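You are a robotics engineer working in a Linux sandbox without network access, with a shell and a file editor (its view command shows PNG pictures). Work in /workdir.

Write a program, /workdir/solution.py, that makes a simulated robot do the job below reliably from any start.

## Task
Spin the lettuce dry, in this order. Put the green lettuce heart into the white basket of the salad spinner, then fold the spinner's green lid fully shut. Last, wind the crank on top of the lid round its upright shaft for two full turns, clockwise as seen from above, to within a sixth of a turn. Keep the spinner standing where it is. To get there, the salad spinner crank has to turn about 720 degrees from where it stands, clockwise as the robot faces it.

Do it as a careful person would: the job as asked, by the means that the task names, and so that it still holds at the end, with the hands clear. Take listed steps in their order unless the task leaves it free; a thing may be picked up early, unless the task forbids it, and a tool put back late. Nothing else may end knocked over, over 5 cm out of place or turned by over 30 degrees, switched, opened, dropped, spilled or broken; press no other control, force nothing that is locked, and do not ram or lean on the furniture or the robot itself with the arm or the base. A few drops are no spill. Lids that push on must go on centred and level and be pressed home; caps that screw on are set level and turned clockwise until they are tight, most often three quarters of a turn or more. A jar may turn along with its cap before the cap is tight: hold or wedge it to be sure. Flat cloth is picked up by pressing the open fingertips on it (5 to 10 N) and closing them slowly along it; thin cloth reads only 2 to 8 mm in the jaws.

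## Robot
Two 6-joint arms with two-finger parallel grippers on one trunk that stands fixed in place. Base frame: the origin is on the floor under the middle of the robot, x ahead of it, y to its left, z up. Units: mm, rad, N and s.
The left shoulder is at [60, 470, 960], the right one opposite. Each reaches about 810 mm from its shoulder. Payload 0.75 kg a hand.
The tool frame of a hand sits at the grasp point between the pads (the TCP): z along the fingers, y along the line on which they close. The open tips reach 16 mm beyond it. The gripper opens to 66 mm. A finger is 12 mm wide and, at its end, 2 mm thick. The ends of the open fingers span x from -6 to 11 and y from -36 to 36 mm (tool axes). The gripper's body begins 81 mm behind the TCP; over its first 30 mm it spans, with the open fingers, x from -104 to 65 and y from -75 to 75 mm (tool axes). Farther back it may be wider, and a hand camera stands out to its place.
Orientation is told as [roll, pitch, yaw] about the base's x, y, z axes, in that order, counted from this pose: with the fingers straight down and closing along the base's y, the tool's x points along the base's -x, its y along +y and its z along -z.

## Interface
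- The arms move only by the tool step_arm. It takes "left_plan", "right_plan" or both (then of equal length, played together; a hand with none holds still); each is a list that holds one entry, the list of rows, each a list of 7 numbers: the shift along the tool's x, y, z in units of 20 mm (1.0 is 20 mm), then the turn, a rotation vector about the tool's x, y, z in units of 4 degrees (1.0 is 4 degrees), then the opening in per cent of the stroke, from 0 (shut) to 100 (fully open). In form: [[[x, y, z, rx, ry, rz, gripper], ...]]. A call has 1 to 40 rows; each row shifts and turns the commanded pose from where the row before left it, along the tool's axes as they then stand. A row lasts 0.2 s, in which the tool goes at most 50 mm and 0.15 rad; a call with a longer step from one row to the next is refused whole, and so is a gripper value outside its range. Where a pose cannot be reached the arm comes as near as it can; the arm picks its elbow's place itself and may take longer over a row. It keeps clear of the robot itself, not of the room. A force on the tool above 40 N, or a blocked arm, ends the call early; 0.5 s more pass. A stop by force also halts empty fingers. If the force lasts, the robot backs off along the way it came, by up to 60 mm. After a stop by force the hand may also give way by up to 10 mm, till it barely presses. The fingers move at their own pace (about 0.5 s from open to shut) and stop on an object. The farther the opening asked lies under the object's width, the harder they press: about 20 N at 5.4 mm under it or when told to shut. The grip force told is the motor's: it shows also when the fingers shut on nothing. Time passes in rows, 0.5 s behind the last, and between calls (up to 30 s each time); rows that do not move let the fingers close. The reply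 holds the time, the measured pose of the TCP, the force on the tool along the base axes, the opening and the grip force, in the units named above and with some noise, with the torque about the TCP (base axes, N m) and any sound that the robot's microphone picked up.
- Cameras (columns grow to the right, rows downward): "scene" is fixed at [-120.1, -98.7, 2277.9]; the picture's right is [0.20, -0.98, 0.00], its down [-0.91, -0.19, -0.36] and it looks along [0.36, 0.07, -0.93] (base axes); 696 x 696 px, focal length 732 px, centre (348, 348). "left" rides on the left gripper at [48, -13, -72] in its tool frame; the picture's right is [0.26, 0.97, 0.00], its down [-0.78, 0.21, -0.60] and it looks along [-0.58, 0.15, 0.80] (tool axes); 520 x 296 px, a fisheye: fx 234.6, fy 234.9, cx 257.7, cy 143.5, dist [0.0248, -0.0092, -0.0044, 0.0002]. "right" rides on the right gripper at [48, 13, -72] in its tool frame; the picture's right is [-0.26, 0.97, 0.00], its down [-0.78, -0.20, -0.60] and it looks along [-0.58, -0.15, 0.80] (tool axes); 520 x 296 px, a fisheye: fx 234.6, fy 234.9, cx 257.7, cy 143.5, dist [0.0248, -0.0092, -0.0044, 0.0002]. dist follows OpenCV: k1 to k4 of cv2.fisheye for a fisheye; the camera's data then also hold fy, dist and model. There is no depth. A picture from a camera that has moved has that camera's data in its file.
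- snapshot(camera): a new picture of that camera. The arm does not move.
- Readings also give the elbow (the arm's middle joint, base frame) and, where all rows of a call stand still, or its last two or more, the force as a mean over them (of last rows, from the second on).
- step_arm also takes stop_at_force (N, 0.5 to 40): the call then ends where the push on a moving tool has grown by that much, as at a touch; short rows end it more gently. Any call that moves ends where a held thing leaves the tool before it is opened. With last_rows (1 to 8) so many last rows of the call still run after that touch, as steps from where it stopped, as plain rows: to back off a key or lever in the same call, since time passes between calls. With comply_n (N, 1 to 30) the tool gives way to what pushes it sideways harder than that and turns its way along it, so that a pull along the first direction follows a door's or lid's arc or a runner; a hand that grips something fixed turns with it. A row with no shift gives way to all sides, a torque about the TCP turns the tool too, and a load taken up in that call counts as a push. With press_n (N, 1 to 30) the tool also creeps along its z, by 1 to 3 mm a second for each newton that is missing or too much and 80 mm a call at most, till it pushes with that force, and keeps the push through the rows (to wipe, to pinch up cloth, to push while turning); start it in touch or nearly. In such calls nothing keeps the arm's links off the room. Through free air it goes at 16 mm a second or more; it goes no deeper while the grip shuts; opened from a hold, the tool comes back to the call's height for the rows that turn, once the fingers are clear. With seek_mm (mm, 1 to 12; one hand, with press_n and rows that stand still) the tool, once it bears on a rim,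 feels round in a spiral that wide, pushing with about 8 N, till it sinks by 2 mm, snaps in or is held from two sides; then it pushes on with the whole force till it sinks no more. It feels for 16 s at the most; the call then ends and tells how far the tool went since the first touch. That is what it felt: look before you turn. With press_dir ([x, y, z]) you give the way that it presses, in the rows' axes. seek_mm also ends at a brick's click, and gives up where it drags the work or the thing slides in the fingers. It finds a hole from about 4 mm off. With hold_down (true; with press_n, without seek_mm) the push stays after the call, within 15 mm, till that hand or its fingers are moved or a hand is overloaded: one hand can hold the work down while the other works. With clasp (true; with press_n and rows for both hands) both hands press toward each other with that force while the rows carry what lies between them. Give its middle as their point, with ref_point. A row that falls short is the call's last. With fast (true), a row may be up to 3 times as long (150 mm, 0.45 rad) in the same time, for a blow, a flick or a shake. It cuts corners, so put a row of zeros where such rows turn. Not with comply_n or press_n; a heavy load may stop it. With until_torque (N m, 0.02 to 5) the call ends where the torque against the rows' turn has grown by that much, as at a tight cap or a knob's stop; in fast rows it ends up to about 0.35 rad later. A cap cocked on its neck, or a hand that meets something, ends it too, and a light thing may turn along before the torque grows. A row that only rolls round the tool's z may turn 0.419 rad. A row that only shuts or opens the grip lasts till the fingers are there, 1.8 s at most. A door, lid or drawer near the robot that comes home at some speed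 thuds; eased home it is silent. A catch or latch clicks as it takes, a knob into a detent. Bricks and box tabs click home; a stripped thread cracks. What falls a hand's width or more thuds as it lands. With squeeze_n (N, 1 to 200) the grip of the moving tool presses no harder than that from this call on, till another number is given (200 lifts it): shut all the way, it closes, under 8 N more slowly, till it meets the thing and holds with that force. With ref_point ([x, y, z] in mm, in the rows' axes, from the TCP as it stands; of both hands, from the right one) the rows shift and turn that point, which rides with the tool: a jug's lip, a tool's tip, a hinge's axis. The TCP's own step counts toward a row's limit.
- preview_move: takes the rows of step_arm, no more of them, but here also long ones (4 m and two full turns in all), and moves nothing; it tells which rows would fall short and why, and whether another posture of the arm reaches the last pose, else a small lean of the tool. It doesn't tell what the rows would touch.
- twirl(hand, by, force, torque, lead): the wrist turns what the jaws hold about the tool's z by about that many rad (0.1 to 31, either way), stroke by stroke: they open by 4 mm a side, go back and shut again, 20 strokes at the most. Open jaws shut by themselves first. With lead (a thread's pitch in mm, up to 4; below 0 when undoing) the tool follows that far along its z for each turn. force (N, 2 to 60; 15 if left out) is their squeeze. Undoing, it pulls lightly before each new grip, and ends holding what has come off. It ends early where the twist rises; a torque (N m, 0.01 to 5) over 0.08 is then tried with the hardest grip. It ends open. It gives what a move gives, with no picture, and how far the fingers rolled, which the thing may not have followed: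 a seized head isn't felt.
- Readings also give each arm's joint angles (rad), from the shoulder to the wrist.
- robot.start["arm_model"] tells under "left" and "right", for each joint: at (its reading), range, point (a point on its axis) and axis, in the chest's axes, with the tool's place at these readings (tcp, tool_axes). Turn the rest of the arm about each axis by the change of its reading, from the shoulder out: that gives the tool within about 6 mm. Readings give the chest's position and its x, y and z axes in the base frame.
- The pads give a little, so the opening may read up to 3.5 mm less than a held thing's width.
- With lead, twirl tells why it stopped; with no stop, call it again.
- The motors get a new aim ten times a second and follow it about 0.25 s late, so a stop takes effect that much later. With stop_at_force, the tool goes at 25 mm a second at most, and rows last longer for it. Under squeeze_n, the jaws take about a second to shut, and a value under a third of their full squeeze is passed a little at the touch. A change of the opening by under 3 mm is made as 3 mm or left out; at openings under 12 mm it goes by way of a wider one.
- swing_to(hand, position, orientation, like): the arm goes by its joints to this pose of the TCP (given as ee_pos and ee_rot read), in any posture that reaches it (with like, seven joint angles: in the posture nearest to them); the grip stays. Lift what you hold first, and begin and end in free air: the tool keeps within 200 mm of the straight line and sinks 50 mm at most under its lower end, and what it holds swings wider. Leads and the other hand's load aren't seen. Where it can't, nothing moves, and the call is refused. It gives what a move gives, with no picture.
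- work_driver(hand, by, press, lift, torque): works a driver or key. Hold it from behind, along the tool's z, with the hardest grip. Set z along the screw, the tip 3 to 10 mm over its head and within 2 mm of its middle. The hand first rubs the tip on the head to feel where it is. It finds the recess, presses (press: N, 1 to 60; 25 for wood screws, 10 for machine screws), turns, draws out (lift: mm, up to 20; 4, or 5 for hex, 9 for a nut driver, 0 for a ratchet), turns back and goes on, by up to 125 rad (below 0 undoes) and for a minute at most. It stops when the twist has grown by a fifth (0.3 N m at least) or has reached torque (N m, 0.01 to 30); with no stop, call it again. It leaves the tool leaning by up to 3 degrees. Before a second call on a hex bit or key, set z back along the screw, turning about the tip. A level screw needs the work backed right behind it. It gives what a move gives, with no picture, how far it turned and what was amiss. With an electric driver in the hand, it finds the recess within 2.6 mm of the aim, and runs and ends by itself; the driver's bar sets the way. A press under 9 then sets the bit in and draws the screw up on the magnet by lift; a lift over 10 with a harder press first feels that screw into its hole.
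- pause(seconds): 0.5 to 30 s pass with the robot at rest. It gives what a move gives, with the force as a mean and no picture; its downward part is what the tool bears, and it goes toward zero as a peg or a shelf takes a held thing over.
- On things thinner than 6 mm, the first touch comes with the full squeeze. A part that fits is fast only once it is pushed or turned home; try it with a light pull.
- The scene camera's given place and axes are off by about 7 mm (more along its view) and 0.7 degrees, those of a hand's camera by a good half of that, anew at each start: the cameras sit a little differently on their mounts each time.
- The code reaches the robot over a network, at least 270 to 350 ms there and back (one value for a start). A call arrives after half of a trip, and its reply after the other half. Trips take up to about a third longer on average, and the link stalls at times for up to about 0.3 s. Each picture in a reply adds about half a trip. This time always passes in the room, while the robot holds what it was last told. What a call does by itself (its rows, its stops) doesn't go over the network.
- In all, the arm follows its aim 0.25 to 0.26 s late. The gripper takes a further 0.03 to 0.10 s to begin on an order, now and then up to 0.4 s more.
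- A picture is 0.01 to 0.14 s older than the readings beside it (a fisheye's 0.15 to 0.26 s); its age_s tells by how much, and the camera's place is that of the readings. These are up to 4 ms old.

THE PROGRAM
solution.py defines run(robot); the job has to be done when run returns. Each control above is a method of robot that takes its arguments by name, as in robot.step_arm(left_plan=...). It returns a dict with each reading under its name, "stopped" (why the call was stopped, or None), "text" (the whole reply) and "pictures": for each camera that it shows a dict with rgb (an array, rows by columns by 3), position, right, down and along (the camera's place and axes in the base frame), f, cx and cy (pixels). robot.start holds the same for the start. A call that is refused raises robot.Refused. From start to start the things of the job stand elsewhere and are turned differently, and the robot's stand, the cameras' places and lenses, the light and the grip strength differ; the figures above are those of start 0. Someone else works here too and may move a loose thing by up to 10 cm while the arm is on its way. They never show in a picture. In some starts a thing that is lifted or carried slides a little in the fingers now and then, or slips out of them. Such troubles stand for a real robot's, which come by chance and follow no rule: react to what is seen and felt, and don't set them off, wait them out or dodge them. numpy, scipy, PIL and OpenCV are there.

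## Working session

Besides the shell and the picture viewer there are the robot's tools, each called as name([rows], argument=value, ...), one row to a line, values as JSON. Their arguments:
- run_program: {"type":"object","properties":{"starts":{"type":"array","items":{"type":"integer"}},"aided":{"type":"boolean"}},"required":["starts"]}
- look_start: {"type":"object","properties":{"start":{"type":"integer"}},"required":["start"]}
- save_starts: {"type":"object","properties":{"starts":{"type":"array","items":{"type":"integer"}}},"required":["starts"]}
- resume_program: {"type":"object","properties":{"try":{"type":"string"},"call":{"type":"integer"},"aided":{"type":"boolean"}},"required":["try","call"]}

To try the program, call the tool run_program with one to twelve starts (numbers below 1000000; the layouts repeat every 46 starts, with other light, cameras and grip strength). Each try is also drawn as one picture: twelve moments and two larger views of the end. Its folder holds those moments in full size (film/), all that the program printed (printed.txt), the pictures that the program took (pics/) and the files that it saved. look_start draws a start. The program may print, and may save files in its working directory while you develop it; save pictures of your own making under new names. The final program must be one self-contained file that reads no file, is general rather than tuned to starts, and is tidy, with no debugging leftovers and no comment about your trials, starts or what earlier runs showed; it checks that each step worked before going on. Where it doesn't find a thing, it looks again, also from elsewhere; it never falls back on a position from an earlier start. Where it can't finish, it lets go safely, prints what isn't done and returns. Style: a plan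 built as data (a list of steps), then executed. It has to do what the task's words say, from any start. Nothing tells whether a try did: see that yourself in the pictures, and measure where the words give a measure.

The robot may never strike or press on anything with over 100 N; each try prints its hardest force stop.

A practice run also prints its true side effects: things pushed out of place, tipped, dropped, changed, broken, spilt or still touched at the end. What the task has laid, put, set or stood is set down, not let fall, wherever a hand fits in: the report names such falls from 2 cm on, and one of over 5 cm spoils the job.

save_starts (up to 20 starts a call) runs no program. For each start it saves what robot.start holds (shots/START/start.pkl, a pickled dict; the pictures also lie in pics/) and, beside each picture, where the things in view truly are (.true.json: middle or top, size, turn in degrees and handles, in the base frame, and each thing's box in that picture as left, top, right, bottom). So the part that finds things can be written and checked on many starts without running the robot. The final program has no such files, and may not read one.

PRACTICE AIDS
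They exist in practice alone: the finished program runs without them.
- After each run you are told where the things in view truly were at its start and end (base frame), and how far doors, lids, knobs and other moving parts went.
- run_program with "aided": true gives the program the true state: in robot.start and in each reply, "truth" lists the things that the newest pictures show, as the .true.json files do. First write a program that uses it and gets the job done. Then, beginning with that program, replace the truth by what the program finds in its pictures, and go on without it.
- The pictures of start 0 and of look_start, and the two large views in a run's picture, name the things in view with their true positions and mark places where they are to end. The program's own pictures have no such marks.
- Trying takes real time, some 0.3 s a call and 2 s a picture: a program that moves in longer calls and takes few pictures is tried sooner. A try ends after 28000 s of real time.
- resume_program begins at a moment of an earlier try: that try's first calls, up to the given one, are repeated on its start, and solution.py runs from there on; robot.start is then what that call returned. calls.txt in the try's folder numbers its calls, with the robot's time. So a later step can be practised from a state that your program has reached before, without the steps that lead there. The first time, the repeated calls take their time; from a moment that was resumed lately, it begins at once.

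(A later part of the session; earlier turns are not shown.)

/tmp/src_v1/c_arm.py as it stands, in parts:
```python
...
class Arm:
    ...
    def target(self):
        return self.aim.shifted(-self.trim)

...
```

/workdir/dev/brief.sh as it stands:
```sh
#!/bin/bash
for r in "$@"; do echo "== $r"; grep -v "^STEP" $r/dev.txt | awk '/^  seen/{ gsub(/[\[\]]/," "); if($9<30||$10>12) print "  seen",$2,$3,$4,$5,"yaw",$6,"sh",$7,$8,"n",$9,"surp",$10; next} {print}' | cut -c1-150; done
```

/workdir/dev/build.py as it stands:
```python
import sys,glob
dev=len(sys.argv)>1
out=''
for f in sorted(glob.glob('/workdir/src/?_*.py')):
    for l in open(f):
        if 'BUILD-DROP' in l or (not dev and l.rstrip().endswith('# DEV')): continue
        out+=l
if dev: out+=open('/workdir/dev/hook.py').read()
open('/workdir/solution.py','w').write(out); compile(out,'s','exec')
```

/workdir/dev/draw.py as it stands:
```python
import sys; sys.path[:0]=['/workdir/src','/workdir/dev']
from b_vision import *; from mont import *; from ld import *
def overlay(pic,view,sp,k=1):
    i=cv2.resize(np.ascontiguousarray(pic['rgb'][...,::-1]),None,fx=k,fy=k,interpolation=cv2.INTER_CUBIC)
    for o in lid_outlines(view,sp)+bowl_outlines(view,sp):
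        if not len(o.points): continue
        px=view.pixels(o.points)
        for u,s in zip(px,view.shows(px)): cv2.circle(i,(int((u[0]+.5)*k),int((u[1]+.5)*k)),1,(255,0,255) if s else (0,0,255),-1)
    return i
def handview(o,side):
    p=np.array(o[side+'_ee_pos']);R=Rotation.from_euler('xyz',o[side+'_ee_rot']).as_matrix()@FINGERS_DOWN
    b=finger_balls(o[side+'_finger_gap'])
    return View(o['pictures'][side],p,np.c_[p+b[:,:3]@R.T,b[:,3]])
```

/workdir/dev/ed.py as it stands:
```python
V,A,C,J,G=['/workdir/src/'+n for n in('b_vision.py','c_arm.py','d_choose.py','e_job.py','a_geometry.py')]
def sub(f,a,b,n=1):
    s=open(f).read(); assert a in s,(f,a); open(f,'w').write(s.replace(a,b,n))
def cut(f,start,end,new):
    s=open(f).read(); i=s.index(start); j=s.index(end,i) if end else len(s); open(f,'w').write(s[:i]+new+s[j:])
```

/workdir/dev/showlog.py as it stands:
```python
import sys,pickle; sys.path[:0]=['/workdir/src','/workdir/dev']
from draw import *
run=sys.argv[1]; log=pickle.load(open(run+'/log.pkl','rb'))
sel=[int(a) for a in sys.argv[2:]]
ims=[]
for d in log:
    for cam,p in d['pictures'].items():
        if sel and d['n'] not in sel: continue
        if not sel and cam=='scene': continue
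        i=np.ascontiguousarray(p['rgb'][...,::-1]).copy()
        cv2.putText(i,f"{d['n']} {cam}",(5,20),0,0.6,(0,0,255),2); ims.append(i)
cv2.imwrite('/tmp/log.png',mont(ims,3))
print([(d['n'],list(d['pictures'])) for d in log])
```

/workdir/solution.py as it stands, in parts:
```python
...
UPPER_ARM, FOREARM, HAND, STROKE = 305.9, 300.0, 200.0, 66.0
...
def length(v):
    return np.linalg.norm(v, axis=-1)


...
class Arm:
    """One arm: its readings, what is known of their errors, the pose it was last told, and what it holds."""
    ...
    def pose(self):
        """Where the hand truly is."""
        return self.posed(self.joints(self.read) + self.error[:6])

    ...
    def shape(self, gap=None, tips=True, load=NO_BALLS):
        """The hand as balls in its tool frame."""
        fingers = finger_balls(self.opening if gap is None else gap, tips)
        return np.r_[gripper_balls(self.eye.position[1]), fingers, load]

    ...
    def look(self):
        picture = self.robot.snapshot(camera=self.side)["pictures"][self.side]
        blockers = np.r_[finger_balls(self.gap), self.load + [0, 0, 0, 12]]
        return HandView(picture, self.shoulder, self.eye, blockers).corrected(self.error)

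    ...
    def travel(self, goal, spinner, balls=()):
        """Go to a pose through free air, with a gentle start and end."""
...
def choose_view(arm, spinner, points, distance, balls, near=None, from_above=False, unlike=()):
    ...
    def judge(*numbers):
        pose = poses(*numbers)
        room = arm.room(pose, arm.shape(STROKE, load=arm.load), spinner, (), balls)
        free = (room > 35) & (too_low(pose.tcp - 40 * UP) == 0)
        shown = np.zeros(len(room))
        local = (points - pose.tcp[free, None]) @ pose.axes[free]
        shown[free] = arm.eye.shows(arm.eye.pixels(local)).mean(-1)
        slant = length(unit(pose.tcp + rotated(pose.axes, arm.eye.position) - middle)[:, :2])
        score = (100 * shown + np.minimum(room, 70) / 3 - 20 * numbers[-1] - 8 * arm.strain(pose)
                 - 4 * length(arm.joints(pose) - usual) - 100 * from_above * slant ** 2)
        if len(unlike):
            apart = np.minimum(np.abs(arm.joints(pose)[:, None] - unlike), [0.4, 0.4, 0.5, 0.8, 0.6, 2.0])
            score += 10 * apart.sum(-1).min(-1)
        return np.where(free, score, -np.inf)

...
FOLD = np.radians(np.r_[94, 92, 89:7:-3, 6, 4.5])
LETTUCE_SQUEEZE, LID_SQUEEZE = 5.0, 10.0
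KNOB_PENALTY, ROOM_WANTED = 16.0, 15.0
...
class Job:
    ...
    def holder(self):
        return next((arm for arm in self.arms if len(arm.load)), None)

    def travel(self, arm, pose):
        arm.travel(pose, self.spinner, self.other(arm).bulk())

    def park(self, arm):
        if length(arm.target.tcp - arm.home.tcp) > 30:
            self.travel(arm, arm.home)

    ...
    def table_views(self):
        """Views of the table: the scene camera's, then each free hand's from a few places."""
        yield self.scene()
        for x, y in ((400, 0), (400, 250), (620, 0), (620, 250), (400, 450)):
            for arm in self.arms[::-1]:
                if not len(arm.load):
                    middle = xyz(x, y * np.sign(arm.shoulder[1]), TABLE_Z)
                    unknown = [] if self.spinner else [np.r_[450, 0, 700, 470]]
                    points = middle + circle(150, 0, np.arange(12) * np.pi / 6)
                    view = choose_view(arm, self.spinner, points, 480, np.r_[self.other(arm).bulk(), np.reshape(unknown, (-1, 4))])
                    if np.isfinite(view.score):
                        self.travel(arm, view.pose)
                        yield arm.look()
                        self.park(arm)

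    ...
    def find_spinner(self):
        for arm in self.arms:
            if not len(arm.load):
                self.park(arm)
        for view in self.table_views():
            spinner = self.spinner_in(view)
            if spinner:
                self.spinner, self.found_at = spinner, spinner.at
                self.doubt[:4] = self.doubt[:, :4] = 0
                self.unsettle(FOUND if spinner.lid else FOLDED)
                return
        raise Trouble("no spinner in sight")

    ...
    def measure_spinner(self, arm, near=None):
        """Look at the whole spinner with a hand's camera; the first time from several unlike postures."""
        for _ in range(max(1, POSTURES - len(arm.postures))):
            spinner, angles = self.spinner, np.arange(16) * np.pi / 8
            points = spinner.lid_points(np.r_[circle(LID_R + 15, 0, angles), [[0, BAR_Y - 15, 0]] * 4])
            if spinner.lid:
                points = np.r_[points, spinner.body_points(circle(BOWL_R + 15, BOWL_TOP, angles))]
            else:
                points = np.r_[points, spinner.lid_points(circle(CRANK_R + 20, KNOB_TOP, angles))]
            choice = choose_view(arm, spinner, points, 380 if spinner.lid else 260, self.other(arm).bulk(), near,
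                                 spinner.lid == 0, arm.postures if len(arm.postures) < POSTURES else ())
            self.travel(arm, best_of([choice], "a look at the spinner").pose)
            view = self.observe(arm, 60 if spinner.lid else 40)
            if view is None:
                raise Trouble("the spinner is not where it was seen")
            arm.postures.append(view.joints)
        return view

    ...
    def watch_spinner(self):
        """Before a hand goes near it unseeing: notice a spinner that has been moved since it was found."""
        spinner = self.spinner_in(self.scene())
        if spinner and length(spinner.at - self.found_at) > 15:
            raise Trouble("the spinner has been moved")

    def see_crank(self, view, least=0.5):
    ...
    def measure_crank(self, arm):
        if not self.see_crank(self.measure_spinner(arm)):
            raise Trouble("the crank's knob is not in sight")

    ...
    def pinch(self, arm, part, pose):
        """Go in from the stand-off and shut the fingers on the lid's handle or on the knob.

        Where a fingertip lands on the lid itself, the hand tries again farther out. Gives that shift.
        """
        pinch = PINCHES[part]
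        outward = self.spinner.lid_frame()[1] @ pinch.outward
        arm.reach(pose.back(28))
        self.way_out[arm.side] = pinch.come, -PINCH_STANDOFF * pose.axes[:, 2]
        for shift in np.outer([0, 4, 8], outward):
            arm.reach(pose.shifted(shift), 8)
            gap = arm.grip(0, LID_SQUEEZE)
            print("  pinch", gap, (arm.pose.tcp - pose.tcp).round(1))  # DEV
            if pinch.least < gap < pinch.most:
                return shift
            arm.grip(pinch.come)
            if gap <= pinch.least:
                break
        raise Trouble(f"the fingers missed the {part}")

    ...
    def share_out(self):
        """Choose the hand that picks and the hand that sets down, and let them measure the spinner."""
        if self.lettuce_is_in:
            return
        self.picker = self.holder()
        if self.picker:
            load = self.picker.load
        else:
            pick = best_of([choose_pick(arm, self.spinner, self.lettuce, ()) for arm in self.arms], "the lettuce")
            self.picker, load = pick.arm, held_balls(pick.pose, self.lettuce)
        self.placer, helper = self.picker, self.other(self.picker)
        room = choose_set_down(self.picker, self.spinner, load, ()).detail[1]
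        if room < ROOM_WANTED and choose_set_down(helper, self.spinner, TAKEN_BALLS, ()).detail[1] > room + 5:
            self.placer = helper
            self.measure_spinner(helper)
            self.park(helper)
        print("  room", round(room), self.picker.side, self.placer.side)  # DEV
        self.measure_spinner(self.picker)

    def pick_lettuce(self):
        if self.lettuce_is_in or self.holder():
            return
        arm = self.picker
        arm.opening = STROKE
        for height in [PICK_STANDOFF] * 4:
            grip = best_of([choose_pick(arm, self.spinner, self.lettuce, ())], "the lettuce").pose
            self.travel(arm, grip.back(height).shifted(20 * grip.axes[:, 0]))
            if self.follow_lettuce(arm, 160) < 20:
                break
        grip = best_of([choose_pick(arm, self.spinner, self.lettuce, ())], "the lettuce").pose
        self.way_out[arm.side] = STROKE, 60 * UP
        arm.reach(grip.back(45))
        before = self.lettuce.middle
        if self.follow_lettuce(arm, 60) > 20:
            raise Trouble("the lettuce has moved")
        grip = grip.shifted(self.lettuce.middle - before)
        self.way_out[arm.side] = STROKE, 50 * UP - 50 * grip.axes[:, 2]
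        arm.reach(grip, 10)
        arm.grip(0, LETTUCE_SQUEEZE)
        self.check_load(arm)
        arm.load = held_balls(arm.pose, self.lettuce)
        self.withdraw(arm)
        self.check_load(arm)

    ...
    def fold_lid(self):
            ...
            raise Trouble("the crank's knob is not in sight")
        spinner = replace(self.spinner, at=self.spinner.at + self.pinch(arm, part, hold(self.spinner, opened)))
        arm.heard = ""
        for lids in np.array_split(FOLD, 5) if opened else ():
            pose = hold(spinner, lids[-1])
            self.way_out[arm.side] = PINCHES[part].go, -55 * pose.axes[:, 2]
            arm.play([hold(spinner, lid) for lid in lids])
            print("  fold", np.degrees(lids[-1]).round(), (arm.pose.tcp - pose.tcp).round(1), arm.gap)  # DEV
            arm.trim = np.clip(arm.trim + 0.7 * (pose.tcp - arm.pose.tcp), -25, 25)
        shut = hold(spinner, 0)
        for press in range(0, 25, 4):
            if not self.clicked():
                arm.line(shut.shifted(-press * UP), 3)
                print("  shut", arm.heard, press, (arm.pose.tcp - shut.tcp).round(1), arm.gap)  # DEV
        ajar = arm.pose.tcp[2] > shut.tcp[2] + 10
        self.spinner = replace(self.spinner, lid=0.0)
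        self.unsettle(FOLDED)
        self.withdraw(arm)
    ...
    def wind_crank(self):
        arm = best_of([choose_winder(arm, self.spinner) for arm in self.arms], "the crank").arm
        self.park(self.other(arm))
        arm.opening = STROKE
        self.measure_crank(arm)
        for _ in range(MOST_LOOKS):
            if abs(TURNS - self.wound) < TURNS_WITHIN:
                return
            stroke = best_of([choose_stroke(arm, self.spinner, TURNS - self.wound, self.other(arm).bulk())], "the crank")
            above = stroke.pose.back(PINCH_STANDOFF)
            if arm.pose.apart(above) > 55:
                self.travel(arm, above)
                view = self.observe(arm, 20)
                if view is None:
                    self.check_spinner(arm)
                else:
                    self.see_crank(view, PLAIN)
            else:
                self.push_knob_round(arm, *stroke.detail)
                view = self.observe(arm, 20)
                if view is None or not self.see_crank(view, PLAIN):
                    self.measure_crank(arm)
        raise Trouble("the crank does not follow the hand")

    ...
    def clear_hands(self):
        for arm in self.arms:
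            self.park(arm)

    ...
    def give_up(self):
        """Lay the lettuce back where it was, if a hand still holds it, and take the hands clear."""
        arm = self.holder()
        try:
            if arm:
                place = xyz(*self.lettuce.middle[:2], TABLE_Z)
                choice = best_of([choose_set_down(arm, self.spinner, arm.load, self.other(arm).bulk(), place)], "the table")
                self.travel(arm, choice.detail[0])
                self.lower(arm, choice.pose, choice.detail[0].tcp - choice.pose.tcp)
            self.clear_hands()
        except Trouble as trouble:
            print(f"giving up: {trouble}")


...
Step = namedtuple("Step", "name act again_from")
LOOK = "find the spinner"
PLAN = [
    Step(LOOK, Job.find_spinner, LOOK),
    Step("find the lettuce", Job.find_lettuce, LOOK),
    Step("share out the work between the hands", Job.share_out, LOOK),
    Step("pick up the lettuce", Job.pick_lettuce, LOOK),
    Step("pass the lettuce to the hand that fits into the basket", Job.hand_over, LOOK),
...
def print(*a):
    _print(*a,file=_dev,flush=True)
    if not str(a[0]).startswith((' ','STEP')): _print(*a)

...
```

```bash
cd /workdir && grep -v STEP runs/016_start92/dev.txt | cut -c1-150 | head -22; dev/brief.sh runs/016_start100 | grep -v "lag\|crank\|wound" | head -40; grep truth runs/016_start100/moves.txt | grep -o "^[0-9]* \|spinner [^|]*\|lid [-0-9.]*" | tr '\n' ' ' | cut -c1-1800; dev/brief.sh runs/016_start103 | grep -v "lag\|crank\|wound" | head -24; python3 dev/showlog.py runs/016_start92 | cut -c1-500
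```

```text
  cwd /workdir/runs/016_start92
  FAULT kind 0
  FAULT after find_lettuce
  room 19 right right
  seen right [-6.2  4.   0. ] -0.4 [  0.68   0.99 169.  ] 1 dq [-0.2 -0.2 -0.3  0.9 -0.9 -1.4] [-0.3 -0.5 -0.5]
  seen right [1.6 0.8 0.1] 0.1 [  0.89   0.76 152.  ] 3 dq [-0.2  0.2 -0.1  0.7 -0.6 -1.7] [-2.9  2.3 -2.5]
  seen right [-2.2 -0.  -0.2] -0.1 [  0.85   0.85 153.  ] 1 dq [-0.3 -0.   0.3  0.7 -0.6 -1.8] [-2.3  3.4 -1.3]
  lettuce [ 431. -214.  768.] 67.0 [45. 31.] 90
  lettuce [ 408. -214.  768.] -163.0 [76. 45.] 33
  lettuce [ 401. -216.  768.] -165.0 [74. 43.] 7
  lettuce [ 400. -215.  768.] -165.0 [72. 44.] 1
  FAULT after pick_lettuce
set the lettuce down in the basket: the spinner has been moved
  room 19 right right
  seen right [-3.6  5.  -0. ] -0.0 [0.1 0.  2. ] 0 dq [-0.5 -0.   0.4  0.7 -0.6 -1.8] [-2.2  3.2 -1.5]
share out the work between the hands: the spinner is not where it was seen
  room 19 right right
  seen right [0. 0. 0.] 0.0 [0. 0. 0.] 0 dq [-0.3 -0.   0.3  0.7 -0.6 -1.8] [-2.3  3.4 -1.3]
share out the work between the hands: the spinner is not where it was seen
  room 19 right right
  seen right [0. 0. 0.] 0.0 [0. 0. 0.] 0 dq [-0.3 -0.   0.3  0.7 -0.6 -1.8] [-2.3  3.4 -1.3]
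share out the work between the hands: the spinner is not where it was seen
== runs/016_start100
  cwd /workdir/runs/016_start100
  FAULT kind 3
  room 5 right left
  lettuce [ 445. -258.  768.] -173.0 [74. 31.] 36
  lettuce [ 446. -263.  768.] -166.0 [76. 44.] 5
  lettuce [ 446. -263.  768.] -164.0 [74. 44.] 1
  held [-7.4  9.1  4.1]
  held [-0.5  0.7  0.3]
  lid left handle 23
  pinch 6.1 [ 2.7  0.9 -3.8]
  fold 77.0 [ 2.  -0.9 -5.8] 6.1
  fold 56.0 [ 3.4  0.9 -5.2] 6.1
  fold 38.0 [-4.5  1.3  9.2] 6.1
  fold 20.0 [ 2.   1.9 10.4] 6.1
  fold 4.0 [ 3.8  4.9 -1.4] 6.3
  ! 71 ['heard: click']
  shut click 0 [2.4 1.1 5.7] 6.7
  stroke -224.0 1 38
  stroke -173.0 -1 39
  seen left 1. -0.5 0.1 yaw 0.1 sh 0.96 0. n 27. surp 2
  seen left -0.6 -1.1 0. yaw 0.0 sh 0.82 0. n 28. surp 0
  seen left -1.1 1. 0. yaw 0.2 sh 0.84 0. n 26. surp 0
  stroke -179.0 1 38
  stroke -129.0 -1 39
  seen left 0.3 0.1 0.1 yaw 0.0 sh 0.96 0. n 26. surp 2
  seen left -0.5 -1.1 -0. yaw 0.1 sh 0.82 0. n 27. surp 0
  seen left -0.9 1.2 0. yaw -0.3 sh 0.76 0. n 26. surp 0
1  spinner [346.0, -2.0, 806.0] 174.0 0   lid 95.0 3  spinner [346.0, -2.0, 806.0] 174.0 0   lid 95.0 4  spinner [346.0, -2.0, 806.0] 174.0 0   lid 95.0 6  spinner [346.0, -2.0, 806.0] 174.0 0   lid 95.0 8  spinner [346.0, -2.0, 806.0] 174.0 0   lid 95.0 10  spinner [346.0, -2.0, 806.0] 174.0 0   lid 95.0 12  spinner [346.0, -2.0, 806.0] 174.0 0   lid 95.0 15  spinner [346.0, -2.0, 806.0] 174.0 0   lid 95.0 17  spinner [346.0, -2.0, 806.0] 174.0 0   lid 95.0 19  spinner [346.0, -2.0, 806.0] 174.0 0   lid 95.0 21  spinner [346.0, -2.0, 806.0] 174.0 0   lid 95.0 23  spinner [346.0, -2.0, 806.0] 174.0 0   lid 95.0 26  spinner [346.0, -2.0, 806.0] 174.0 0   lid 95.0 31  spinner [346.0, -2.0, 806.0] 174.0 0   lid 95.0 35  spinner [346.0, -2.0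, 806.0] 174.0 0   lid 95.0 37  spinner [346.0, -2.0, 806.0] 174.0 0   lid 95.0 46  spinner [346.0, -2.0, 806.0] 174.0 0   lid 95.0 50  spinner [346.0, -2.0, 806.0] 174.0 0   lid 95.0 56  spinner [346.0, -2.0, 806.0] 174.0 0   lid 95.0 58  spinner [346.0, -2.0, 806.0] 174.0 0   lid 95.0 60  spinner [346.0, -2.0, 806.0] 174.0 0   lid 95.0 77  spinner [364.0, 9.0, 806.0] -178.0 0   lid -0.0 79  spinner [364.0, 9.0, 806.0] -178.0 0   lid -0.0 86  spinner [364.0, 9.0, 806.0] -178.0 0   lid -0.0 88  spinner [364.0, 9.0, 806.0] -178.0 0   lid -0.0 90  spinner [364.0, 9.0, 806.0] -178.0 0   lid -0.0 92  spinner [364.0, 9.0, 806.0] -178.0 0   lid -0.0 94  spinner [364.0, 9.0, 806.0] -178.0 0   lid -0.0 98  spinner [364.0, 9.0, 806.0] -178.0 0   lid -0.0 100  spinner [364.0, 9.0, 806.0] -178.0 0   lid -0.0 107  spinner [364.0, 9.0, 806.0] -178.0 0   lid -0.0 109  spinner [364.0, 9.0, 806.0] -178.0 0   lid -0.0 111  spinner [364.0, 9.0, 806.0] -178.0 0   lid -0.0 113  spinner [364.0, 9.0, 806.0] -178.0 0   lid -0.0 116  spinner [364.0, 9.0, 806.0]
== runs/016_start103
  cwd /workdir/runs/016_start103
  FAULT kind 5
  room 18 right right
  lettuce [ 350. -262.  768.] -164.0 [75. 43.] 12
  lettuce [ 349. -262.  768.] -164.0 [73. 43.] 1
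  FAULT drop at [ 363. -107.  941.]
set the lettuce down in the basket: held thing left
  room 18 right right
  lettuce [ 415. -192.  768.] 95.0 [69. 47.] 17
  lettuce [ 415. -190.  768.] 95.0 [65. 48.] 2
  lid left handle 19
  pinch 8.1 [-1.1 -2.2 -2.4]
  fold 77.0 [-0.3 -1.3 -4.6] 7.3
  fold 56.0 [ 1.6 -0.  -4.9] 7.0
  fold 38.0 [0.8 2.8 3.6] 7.3
  fold 20.0 [-2.4  0.9  3.1] 7.0
  fold 4.0 [-3.6 -0.5 -0.3] 6.8
  ! 71 ['heard: click']
  shut click 0 [-3.3 -1.3 -0.5] 6.8
  stroke -250.0 1 41
  stroke -250.0 -1 41
  seen left -0.1 -1.4 0. yaw -0.0 sh 0.83 0. n 25. surp 0
  seen left -0.5 -0.6 0. yaw 0.1 sh 0.77 0. n 23. surp 0
[(1, ['scene']), (2, ['scene']), (4, ['right']), (6, ['right']), (8, ['right']), (10, ['right']), (12, ['right']), (14, ['right']), (17, ['right']), (23, ['scene']), (25, ['scene']), (27, ['right']), (29, ['scene']), (31, ['right']), (33, ['scene']), (35, ['right']), (37, ['scene']), (39, ['right']), (41, ['scene']), (43, ['right']), (45, ['scene']), (47, ['right'])]
```

```bash
cd /workdir && cat > /tmp/e6.py <<'EOF'
import sys; sys.path.insert(0,'/workdir/dev')
from ed import *
sub(J,'''        for arm in self.arms:
            if not len(arm.load):
                self.park(arm)
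        for view''','''        self.clear_hands()
        for view''')
cut(J,'''            self.placer = helper
''','    def pick_lettuce','''            self.placer = helper
        print("  room", round(room), self.picker.side, self.placer.side)  # DEV
        if self.placer is helper or self.holder():
            self.measure_spinner(helper)
            self.park(helper)
        if not self.holder():
            self.measure_spinner(self.picker)

''')
sub(J,'''        """Look at the whole spinner with a hand's camera; the first time from several unlike postures."""
''','''        """Look at the whole spinner with an empty hand's camera; the first time from several unlike postures."""
        arm.opening = STROKE
''')
sub(J,'''        arm.opening = STROKE
        self.measure_crank(arm)
''','''        self.measure_crank(arm)
''')
sub(J,'''        arm = self.picker
        arm.opening = STROKE
''','''        arm = self.picker
''')
sub(J,'''                        self.travel(arm, view.pose)
                        yield''','''                        arm.opening = STROKE
                        self.travel(arm, view.pose)
                        yield''')
sub(C,'arm.shape(STROKE, load=arm.load), spinner, (), balls)\n        free','arm.shape(STROKE), spinner, (), balls)\n        free')
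sub(J,'''        if spinner and length(spinner.at - self.found_at) > 15:
''','''        if spinner and length(spinner.at - self.found_at) > 15:
            self.spinner = spinner
''')
# fold variants
sub(J,'''                return shift
''','''                if VARIANT == 0: return shift  # DEV
                miss = arm.pose.tcp - arm.target.tcp
                arm.trim = arm.trim - miss / 2
                return shift + miss
''')
sub(J,'''            arm.trim = np.clip(arm.trim + 0.7 * (pose.tcp - arm.pose.tcp), -25, 25)
''','''            if VARIANT == 0: arm.trim = np.clip(arm.trim + 0.7 * (pose.tcp - arm.pose.tcp), -25, 25); continue  # DEV
            arm.trim = np.clip(0.5 * (arm.trim + pose.tcp - arm.pose.tcp), -25, 25)
''')
EOF
python3 /tmp/e6.py; cat > dev/foldonly.py <<'EOF'

import os
_s=int(os.getcwd().split('start')[-1])
VARIANT=_VARIANT
LID_SQUEEZE=_SQUEEZE
def _skip(j): j.lettuce_is_in=True
PLAN[:]=[PLAN[0],Step('skip',_skip,LOOK),PLAN[6]]
_send=Arm.send
def _send2(s,p,o):
    r=_send(s,p,o)
    if s.opening==0: s.look()
    return r
Arm.send=_send2
EOF
mk(){ python3 dev/build.py dev; sed "s/_VARIANT/$1/; s/_SQUEEZE\$/$2/" dev/foldonly.py >> solution.py; }; mk 1 10.0; tail -16 solution.py | head -6; cat > dev/mkfold.sh <<'EOF'
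cd /workdir; python3 dev/build.py dev; sed "s/_VARIANT/$1/; s/=_SQUEEZE\$/=$2/" dev/foldonly.py >> solution.py
EOF
sh dev/mkfold.sh 1 10.0; grep -n "^VARIANT\|^LID_SQUEEZE" solution.py
```

```text
def print(*a):
    _print(*a,file=_dev,flush=True)
    if not str(a[0]).startswith((' ','STEP')): _print(*a)

import os
_s=int(os.getcwd().split('start')[-1])
1578:VARIANT=1
1579:LID_SQUEEZE=10.0
```

run_program(starts=[100,31,9,61,25,74], aided=true)

```text
start 100: the program ran to its end; ended at 60 s after 29 calls; force stops 0; side effects: none; picture: runs/017_start100/film.png
truly, at the start (base frame, mm): lettuce heart middle [454.0, -265.0, 766.0]; salad spinner middle [346.0, -2.0, 806.0], turned 174.0 degrees; salad spinner lid middle [333.0, -125.0, 1001.0], turned to 95.0 degrees (shut 0.0, open 95.0); salad spinner crank middle [291.0, -163.0, 996.0], turned to 0.0 degrees (shut 0.0, open 360.0)
truly, at the end (base frame, mm): lettuce heart middle [454.0, -265.0, 766.0]; salad spinner middle [348.0, 2.0, 806.0], turned 176.0 degrees; salad spinner lid middle [349.0, 11.0, 870.0], turned to -0.0 degrees (shut 0.0, open 95.0); salad spinner crank middle [311.0, 12.0, 912.0], turned to 0.2 degrees (shut 0.0, open 360.0); salad spinner basket middle [349.0, 10.0, 774.0], turned to 0.7 degrees (shut 0.0, open 360.0)
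truly, parts that move: salad spinner lid turns from 0 (shut) to 95 (open) degrees: 95 at the start, -0 to 95 on the way, -0 at the end; salad spinner crank turns from 0 (shut) to 360 (open) degrees: 0 at the start, 0 to 0.2 on the way, 0.2 at the end; salad spinner basket turns from 0 (shut) to 360 (open) degrees: 0.1 at the start, 0.1 to 0.7 on the way, 0.7 at the end
Done: the lettuce is in the basket, the lid is shut and the crank has made two turns.

start 31: the program ran to its end; ended at 64 s after 33 calls; force stops 0; side effects: none; picture: runs/017_start31/film.png
truly, at the start (base frame, mm): lettuce heart middle [604.0, -315.0, 766.0]; salad spinner middle [548.0, 23.0, 806.0], turned 142.0 degrees; salad spinner lid middle [473.0, -75.0, 1001.0], turned to 95.0 degrees (shut 0.0, open 95.0); salad spinner crank middle [417.0, -85.0, 996.0], turned to 0.0 degrees (shut 0.0, open 360.0)
truly, at the end (base frame, mm): lettuce heart middle [604.0, -315.0, 766.0]; salad spinner middle [548.0, 24.0, 806.0], turned 145.0 degrees; salad spinner lid middle [553.0, 32.0, 870.0], turned to -0.0 degrees (shut 0.0, open 95.0); salad spinner crank middle [521.0, 52.0, 912.0], turned to 0.3 degrees (shut 0.0, open 360.0); salad spinner basket middle [552.0, 31.0, 774.0], turned to 1.0 degrees (shut 0.0, open 360.0)
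truly, parts that move: salad spinner lid turns from 0 (shut) to 95 (open) degrees: 95 at the start, -0 to 95 on the way, -0 at the end; salad spinner crank turns from 0 (shut) to 360 (open) degrees: 0 at the start, 0 to 0.3 on the way, 0.3 at the end; salad spinner basket turns from 0 (shut) to 360 (open) degrees: 0.1 at the start, 0.1 to 1 on the way, 1 at the end
Done: the lettuce is in the basket, the lid is shut and the crank has made two turns.

start 9: the program ran to its end; ended at 68 s after 29 calls; force stops 0; side effects: none; picture: runs/017_start9/film.png
truly, at the start (base frame, mm): lettuce heart middle [354.0, -215.0, 766.0]; salad spinner middle [303.0, -32.0, 806.0], turned -167.0 degrees; salad spinner lid middle [330.0, -152.0, 1001.0], turned to 95.0 degrees (shut 0.0, open 95.0); salad spinner crank middle [303.0, -202.0, 995.0], turned to 0.6 degrees (shut 0.0, open 360.0)
truly, at the end (base frame, mm): lettuce heart middle [354.0, -215.0, 766.0]; salad spinner middle [300.0, -33.0, 806.0], turned -164.0 degrees; salad spinner lid middle [297.0, -24.0, 870.0], turned to -0.0 degrees (shut 0.0, open 95.0); salad spinner crank middle [261.0, -36.0, 912.0], turned to 0.7 degrees (shut 0.0, open 360.0); salad spinner basket middle [297.0, -25.0, 774.0], turned to 2.2 degrees (shut 0.0, open 360.0)
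truly, parts that move: salad spinner lid turns from 0 (shut) to 95 (open) degrees: 95 at the start, -0 to 95 on the way, -0 at the end; salad spinner crank turns from 0 (shut) to 360 (open) degrees: 0.6 at the start, 0.6 to 0.7 on the way, 0.7 at the end; salad spinner basket turns from 0 (shut) to 360 (open) degrees: 1.7 at the start, 1.7 to 2.2 on the way, 2.2 at the end
Done: the lettuce is in the basket, the lid is shut and the crank has made two turns.

start 61: the program ran to its end; ended at 56 s after 29 calls; force stops 0; side effects: lettuce is still touched; picture: runs/017_start61/film.png
truly, at the start (base frame, mm): lettuce heart middle [404.0, -315.0, 766.0]; salad spinner middle [441.0, -82.0, 806.0], turned -3.0 degrees; salad spinner lid middle [449.0, 41.0, 1001.0], turned to 95.0 degrees (shut 0.0, open 95.0); salad spinner crank middle [490.0, 81.0, 996.0], turned to 0.0 degrees (shut 0.0, open 360.0)
truly, at the end (base frame, mm): lettuce heart middle [396.0, -336.0, 769.0]; salad spinner middle [443.0, -84.0, 806.0], turned -4.0 degrees; salad spinner lid middle [443.0, -94.0, 870.0], turned to -0.0 degrees (shut 0.0, open 95.0); salad spinner crank middle [481.0, -94.0, 912.0], turned to 0.2 degrees (shut 0.0, open 360.0); salad spinner basket middle [443.0, -92.0, 774.0], turned to 0.6 degrees (shut 0.0, open 360.0); lemon middle [571.0, -407.0, 779.0]; cork coaster middle [746.0, -130.0, 786.0], turned -70.0 degrees; cork coaster middle [746.0, -130.0, 779.0], turned -89.0 degrees; cork coaster middle [746.0, -130.0, 772.0], turned -97.0 degrees; cork coaster middle [746.0, -130.0, 765.0], turned -78.0 degrees; cork coaster middle [746.0, -130.0, 758.0], turned -81.0 degrees; pepper shaker middle [847.0, -167.0, 804.0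], turned -102.0 degrees
truly, parts that move: salad spinner lid turns from 0 (shut) to 95 (open) degrees: 95 at the start, -0 to 95 on the way, -0 at the end; salad spinner crank turns from 0 (shut) to 360 (open) degrees: 0 at the start, 0 to 0.2 on the way, 0.2 at the end; salad spinner basket turns from 0 (shut) to 360 (open) degrees: 0.1 at the start, 0.1 to 0.6 on the way, 0.6 at the end
Done: the lettuce is in the basket, the lid is shut and the crank has made two turns.

start 25: the program ran to its end; ended at 54 s after 28 calls; force stops 0; side effects: none; picture: runs/017_start25/film.png
truly, at the start (base frame, mm): lettuce heart middle [304.0, -215.0, 766.0]; salad spinner middle [351.0, 86.0, 806.0], turned -92.0 degrees; salad spinner lid middle [474.0, 82.0, 1001.0], turned to 95.0 degrees (shut 0.0, open 95.0); salad spinner crank middle [515.0, 43.0, 996.0], turned to 0.0 degrees (shut 0.0, open 360.0); lemon middle [471.0, -307.0, 779.0]
truly, at the end (base frame, mm): lettuce heart middle [304.0, -215.0, 766.0]; salad spinner middle [346.0, 84.0, 806.0], turned -95.0 degrees; salad spinner lid middle [336.0, 85.0, 870.0], turned to -0.0 degrees (shut 0.0, open 95.0); salad spinner crank middle [335.0, 47.0, 912.0], turned to 0.2 degrees (shut 0.0, open 360.0); salad spinner basket middle [338.0, 85.0, 774.0], turned to 0.5 degrees (shut 0.0, open 360.0); lemon middle [471.0, -307.0, 779.0]
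truly, parts that move: salad spinner lid turns from 0 (shut) to 95 (open) degrees: 95 at the start, -0 to 95 on the way, -0 at the end; salad spinner crank turns from 0 (shut) to 360 (open) degrees: 0 at the start, 0 to 0.2 on the way, 0.2 at the end; salad spinner basket turns from 0 (shut) to 360 (open) degrees: 0.1 at the start, 0.1 to 0.5 on the way, 0.5 at the end
Done: the lettuce is in the basket, the lid is shut and the crank has made two turns.

start 74: the program ran to its end; ended at 56 s after 28 calls; force stops 0; side effects: none; picture: runs/017_start74/film.png
truly, at the start (base frame, mm): lettuce heart middle [404.0, -215.0, 766.0]; salad spinner middle [431.0, 100.0, 806.0], turned -144.0 degrees; salad spinner lid middle [503.0, -1.0, 1001.0], turned to 95.0 degrees (shut 0.0, open 95.0); salad spinner crank middle [497.0, -57.0, 996.0], turned to 0.0 degrees (shut 0.0, open 360.0)
truly, at the end (base frame, mm): lettuce heart middle [404.0, -215.0, 766.0]; salad spinner middle [427.0, 100.0, 806.0], turned -146.0 degrees; salad spinner lid middle [421.0, 108.0, 870.0], turned to -0.0 degrees (shut 0.0, open 95.0); salad spinner crank middle [391.0, 85.0, 912.0], turned to 0.2 degrees (shut 0.0, open 360.0); salad spinner basket middle [422.0, 106.0, 774.0], turned to 0.6 degrees (shut 0.0, open 360.0)
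truly, parts that move: salad spinner lid turns from 0 (shut) to 95 (open) degrees: 95 at the start, -0 to 95 on the way, -0 at the end; salad spinner crank turns from 0 (shut) to 360 (open) degrees: 0 at the start, 0 to 0.2 on the way, 0.2 at the end; salad spinner basket turns from 0 (shut) to 360 (open) degrees: 0.1 at the start, 0.1 to 0.6 on the way, 0.6 at the end
Done: the lettuce is in the basket, the lid is shut and the crank has made two turns.
```

```bash
cd /workdir && ls && wc -l src/*.py && grep -n "VARIANT" -r src dev/*.py dev/*.sh; cat dev/build.py
```

```text
dev
pics
runs
shots
solution.py
src
start0
  227 src/a_geometry.py
  350 src/b_vision.py
  228 src/c_arm.py
  231 src/d_choose.py
  493 src/e_job.py
 1529 total
src/e_job.py:206:                if VARIANT == 0: return shift  # DEV
src/e_job.py:369:            if VARIANT == 0: arm.trim = np.clip(arm.trim + 0.7 * (pose.tcp - arm.pose.tcp), -25, 25); continue  # DEV
dev/foldonly.py:4:VARIANT=_VARIANT
dev/mkfold.sh:1:cd /workdir; python3 dev/build.py dev; sed "s/_VARIANT/$1/; s/=_SQUEEZE\$/=$2/" dev/foldonly.py >> solution.py
import sys,glob
dev=len(sys.argv)>1
out=''
for f in sorted(glob.glob('/workdir/src/?_*.py')):
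    for l in open(f):
        if 'BUILD-DROP' in l or (not dev and l.rstrip().endswith('# DEV')): continue
        out+=l
if dev: out+=open('/workdir/dev/hook.py').read()
open('/workdir/solution.py','w').write(out); compile(out,'s','exec')
```

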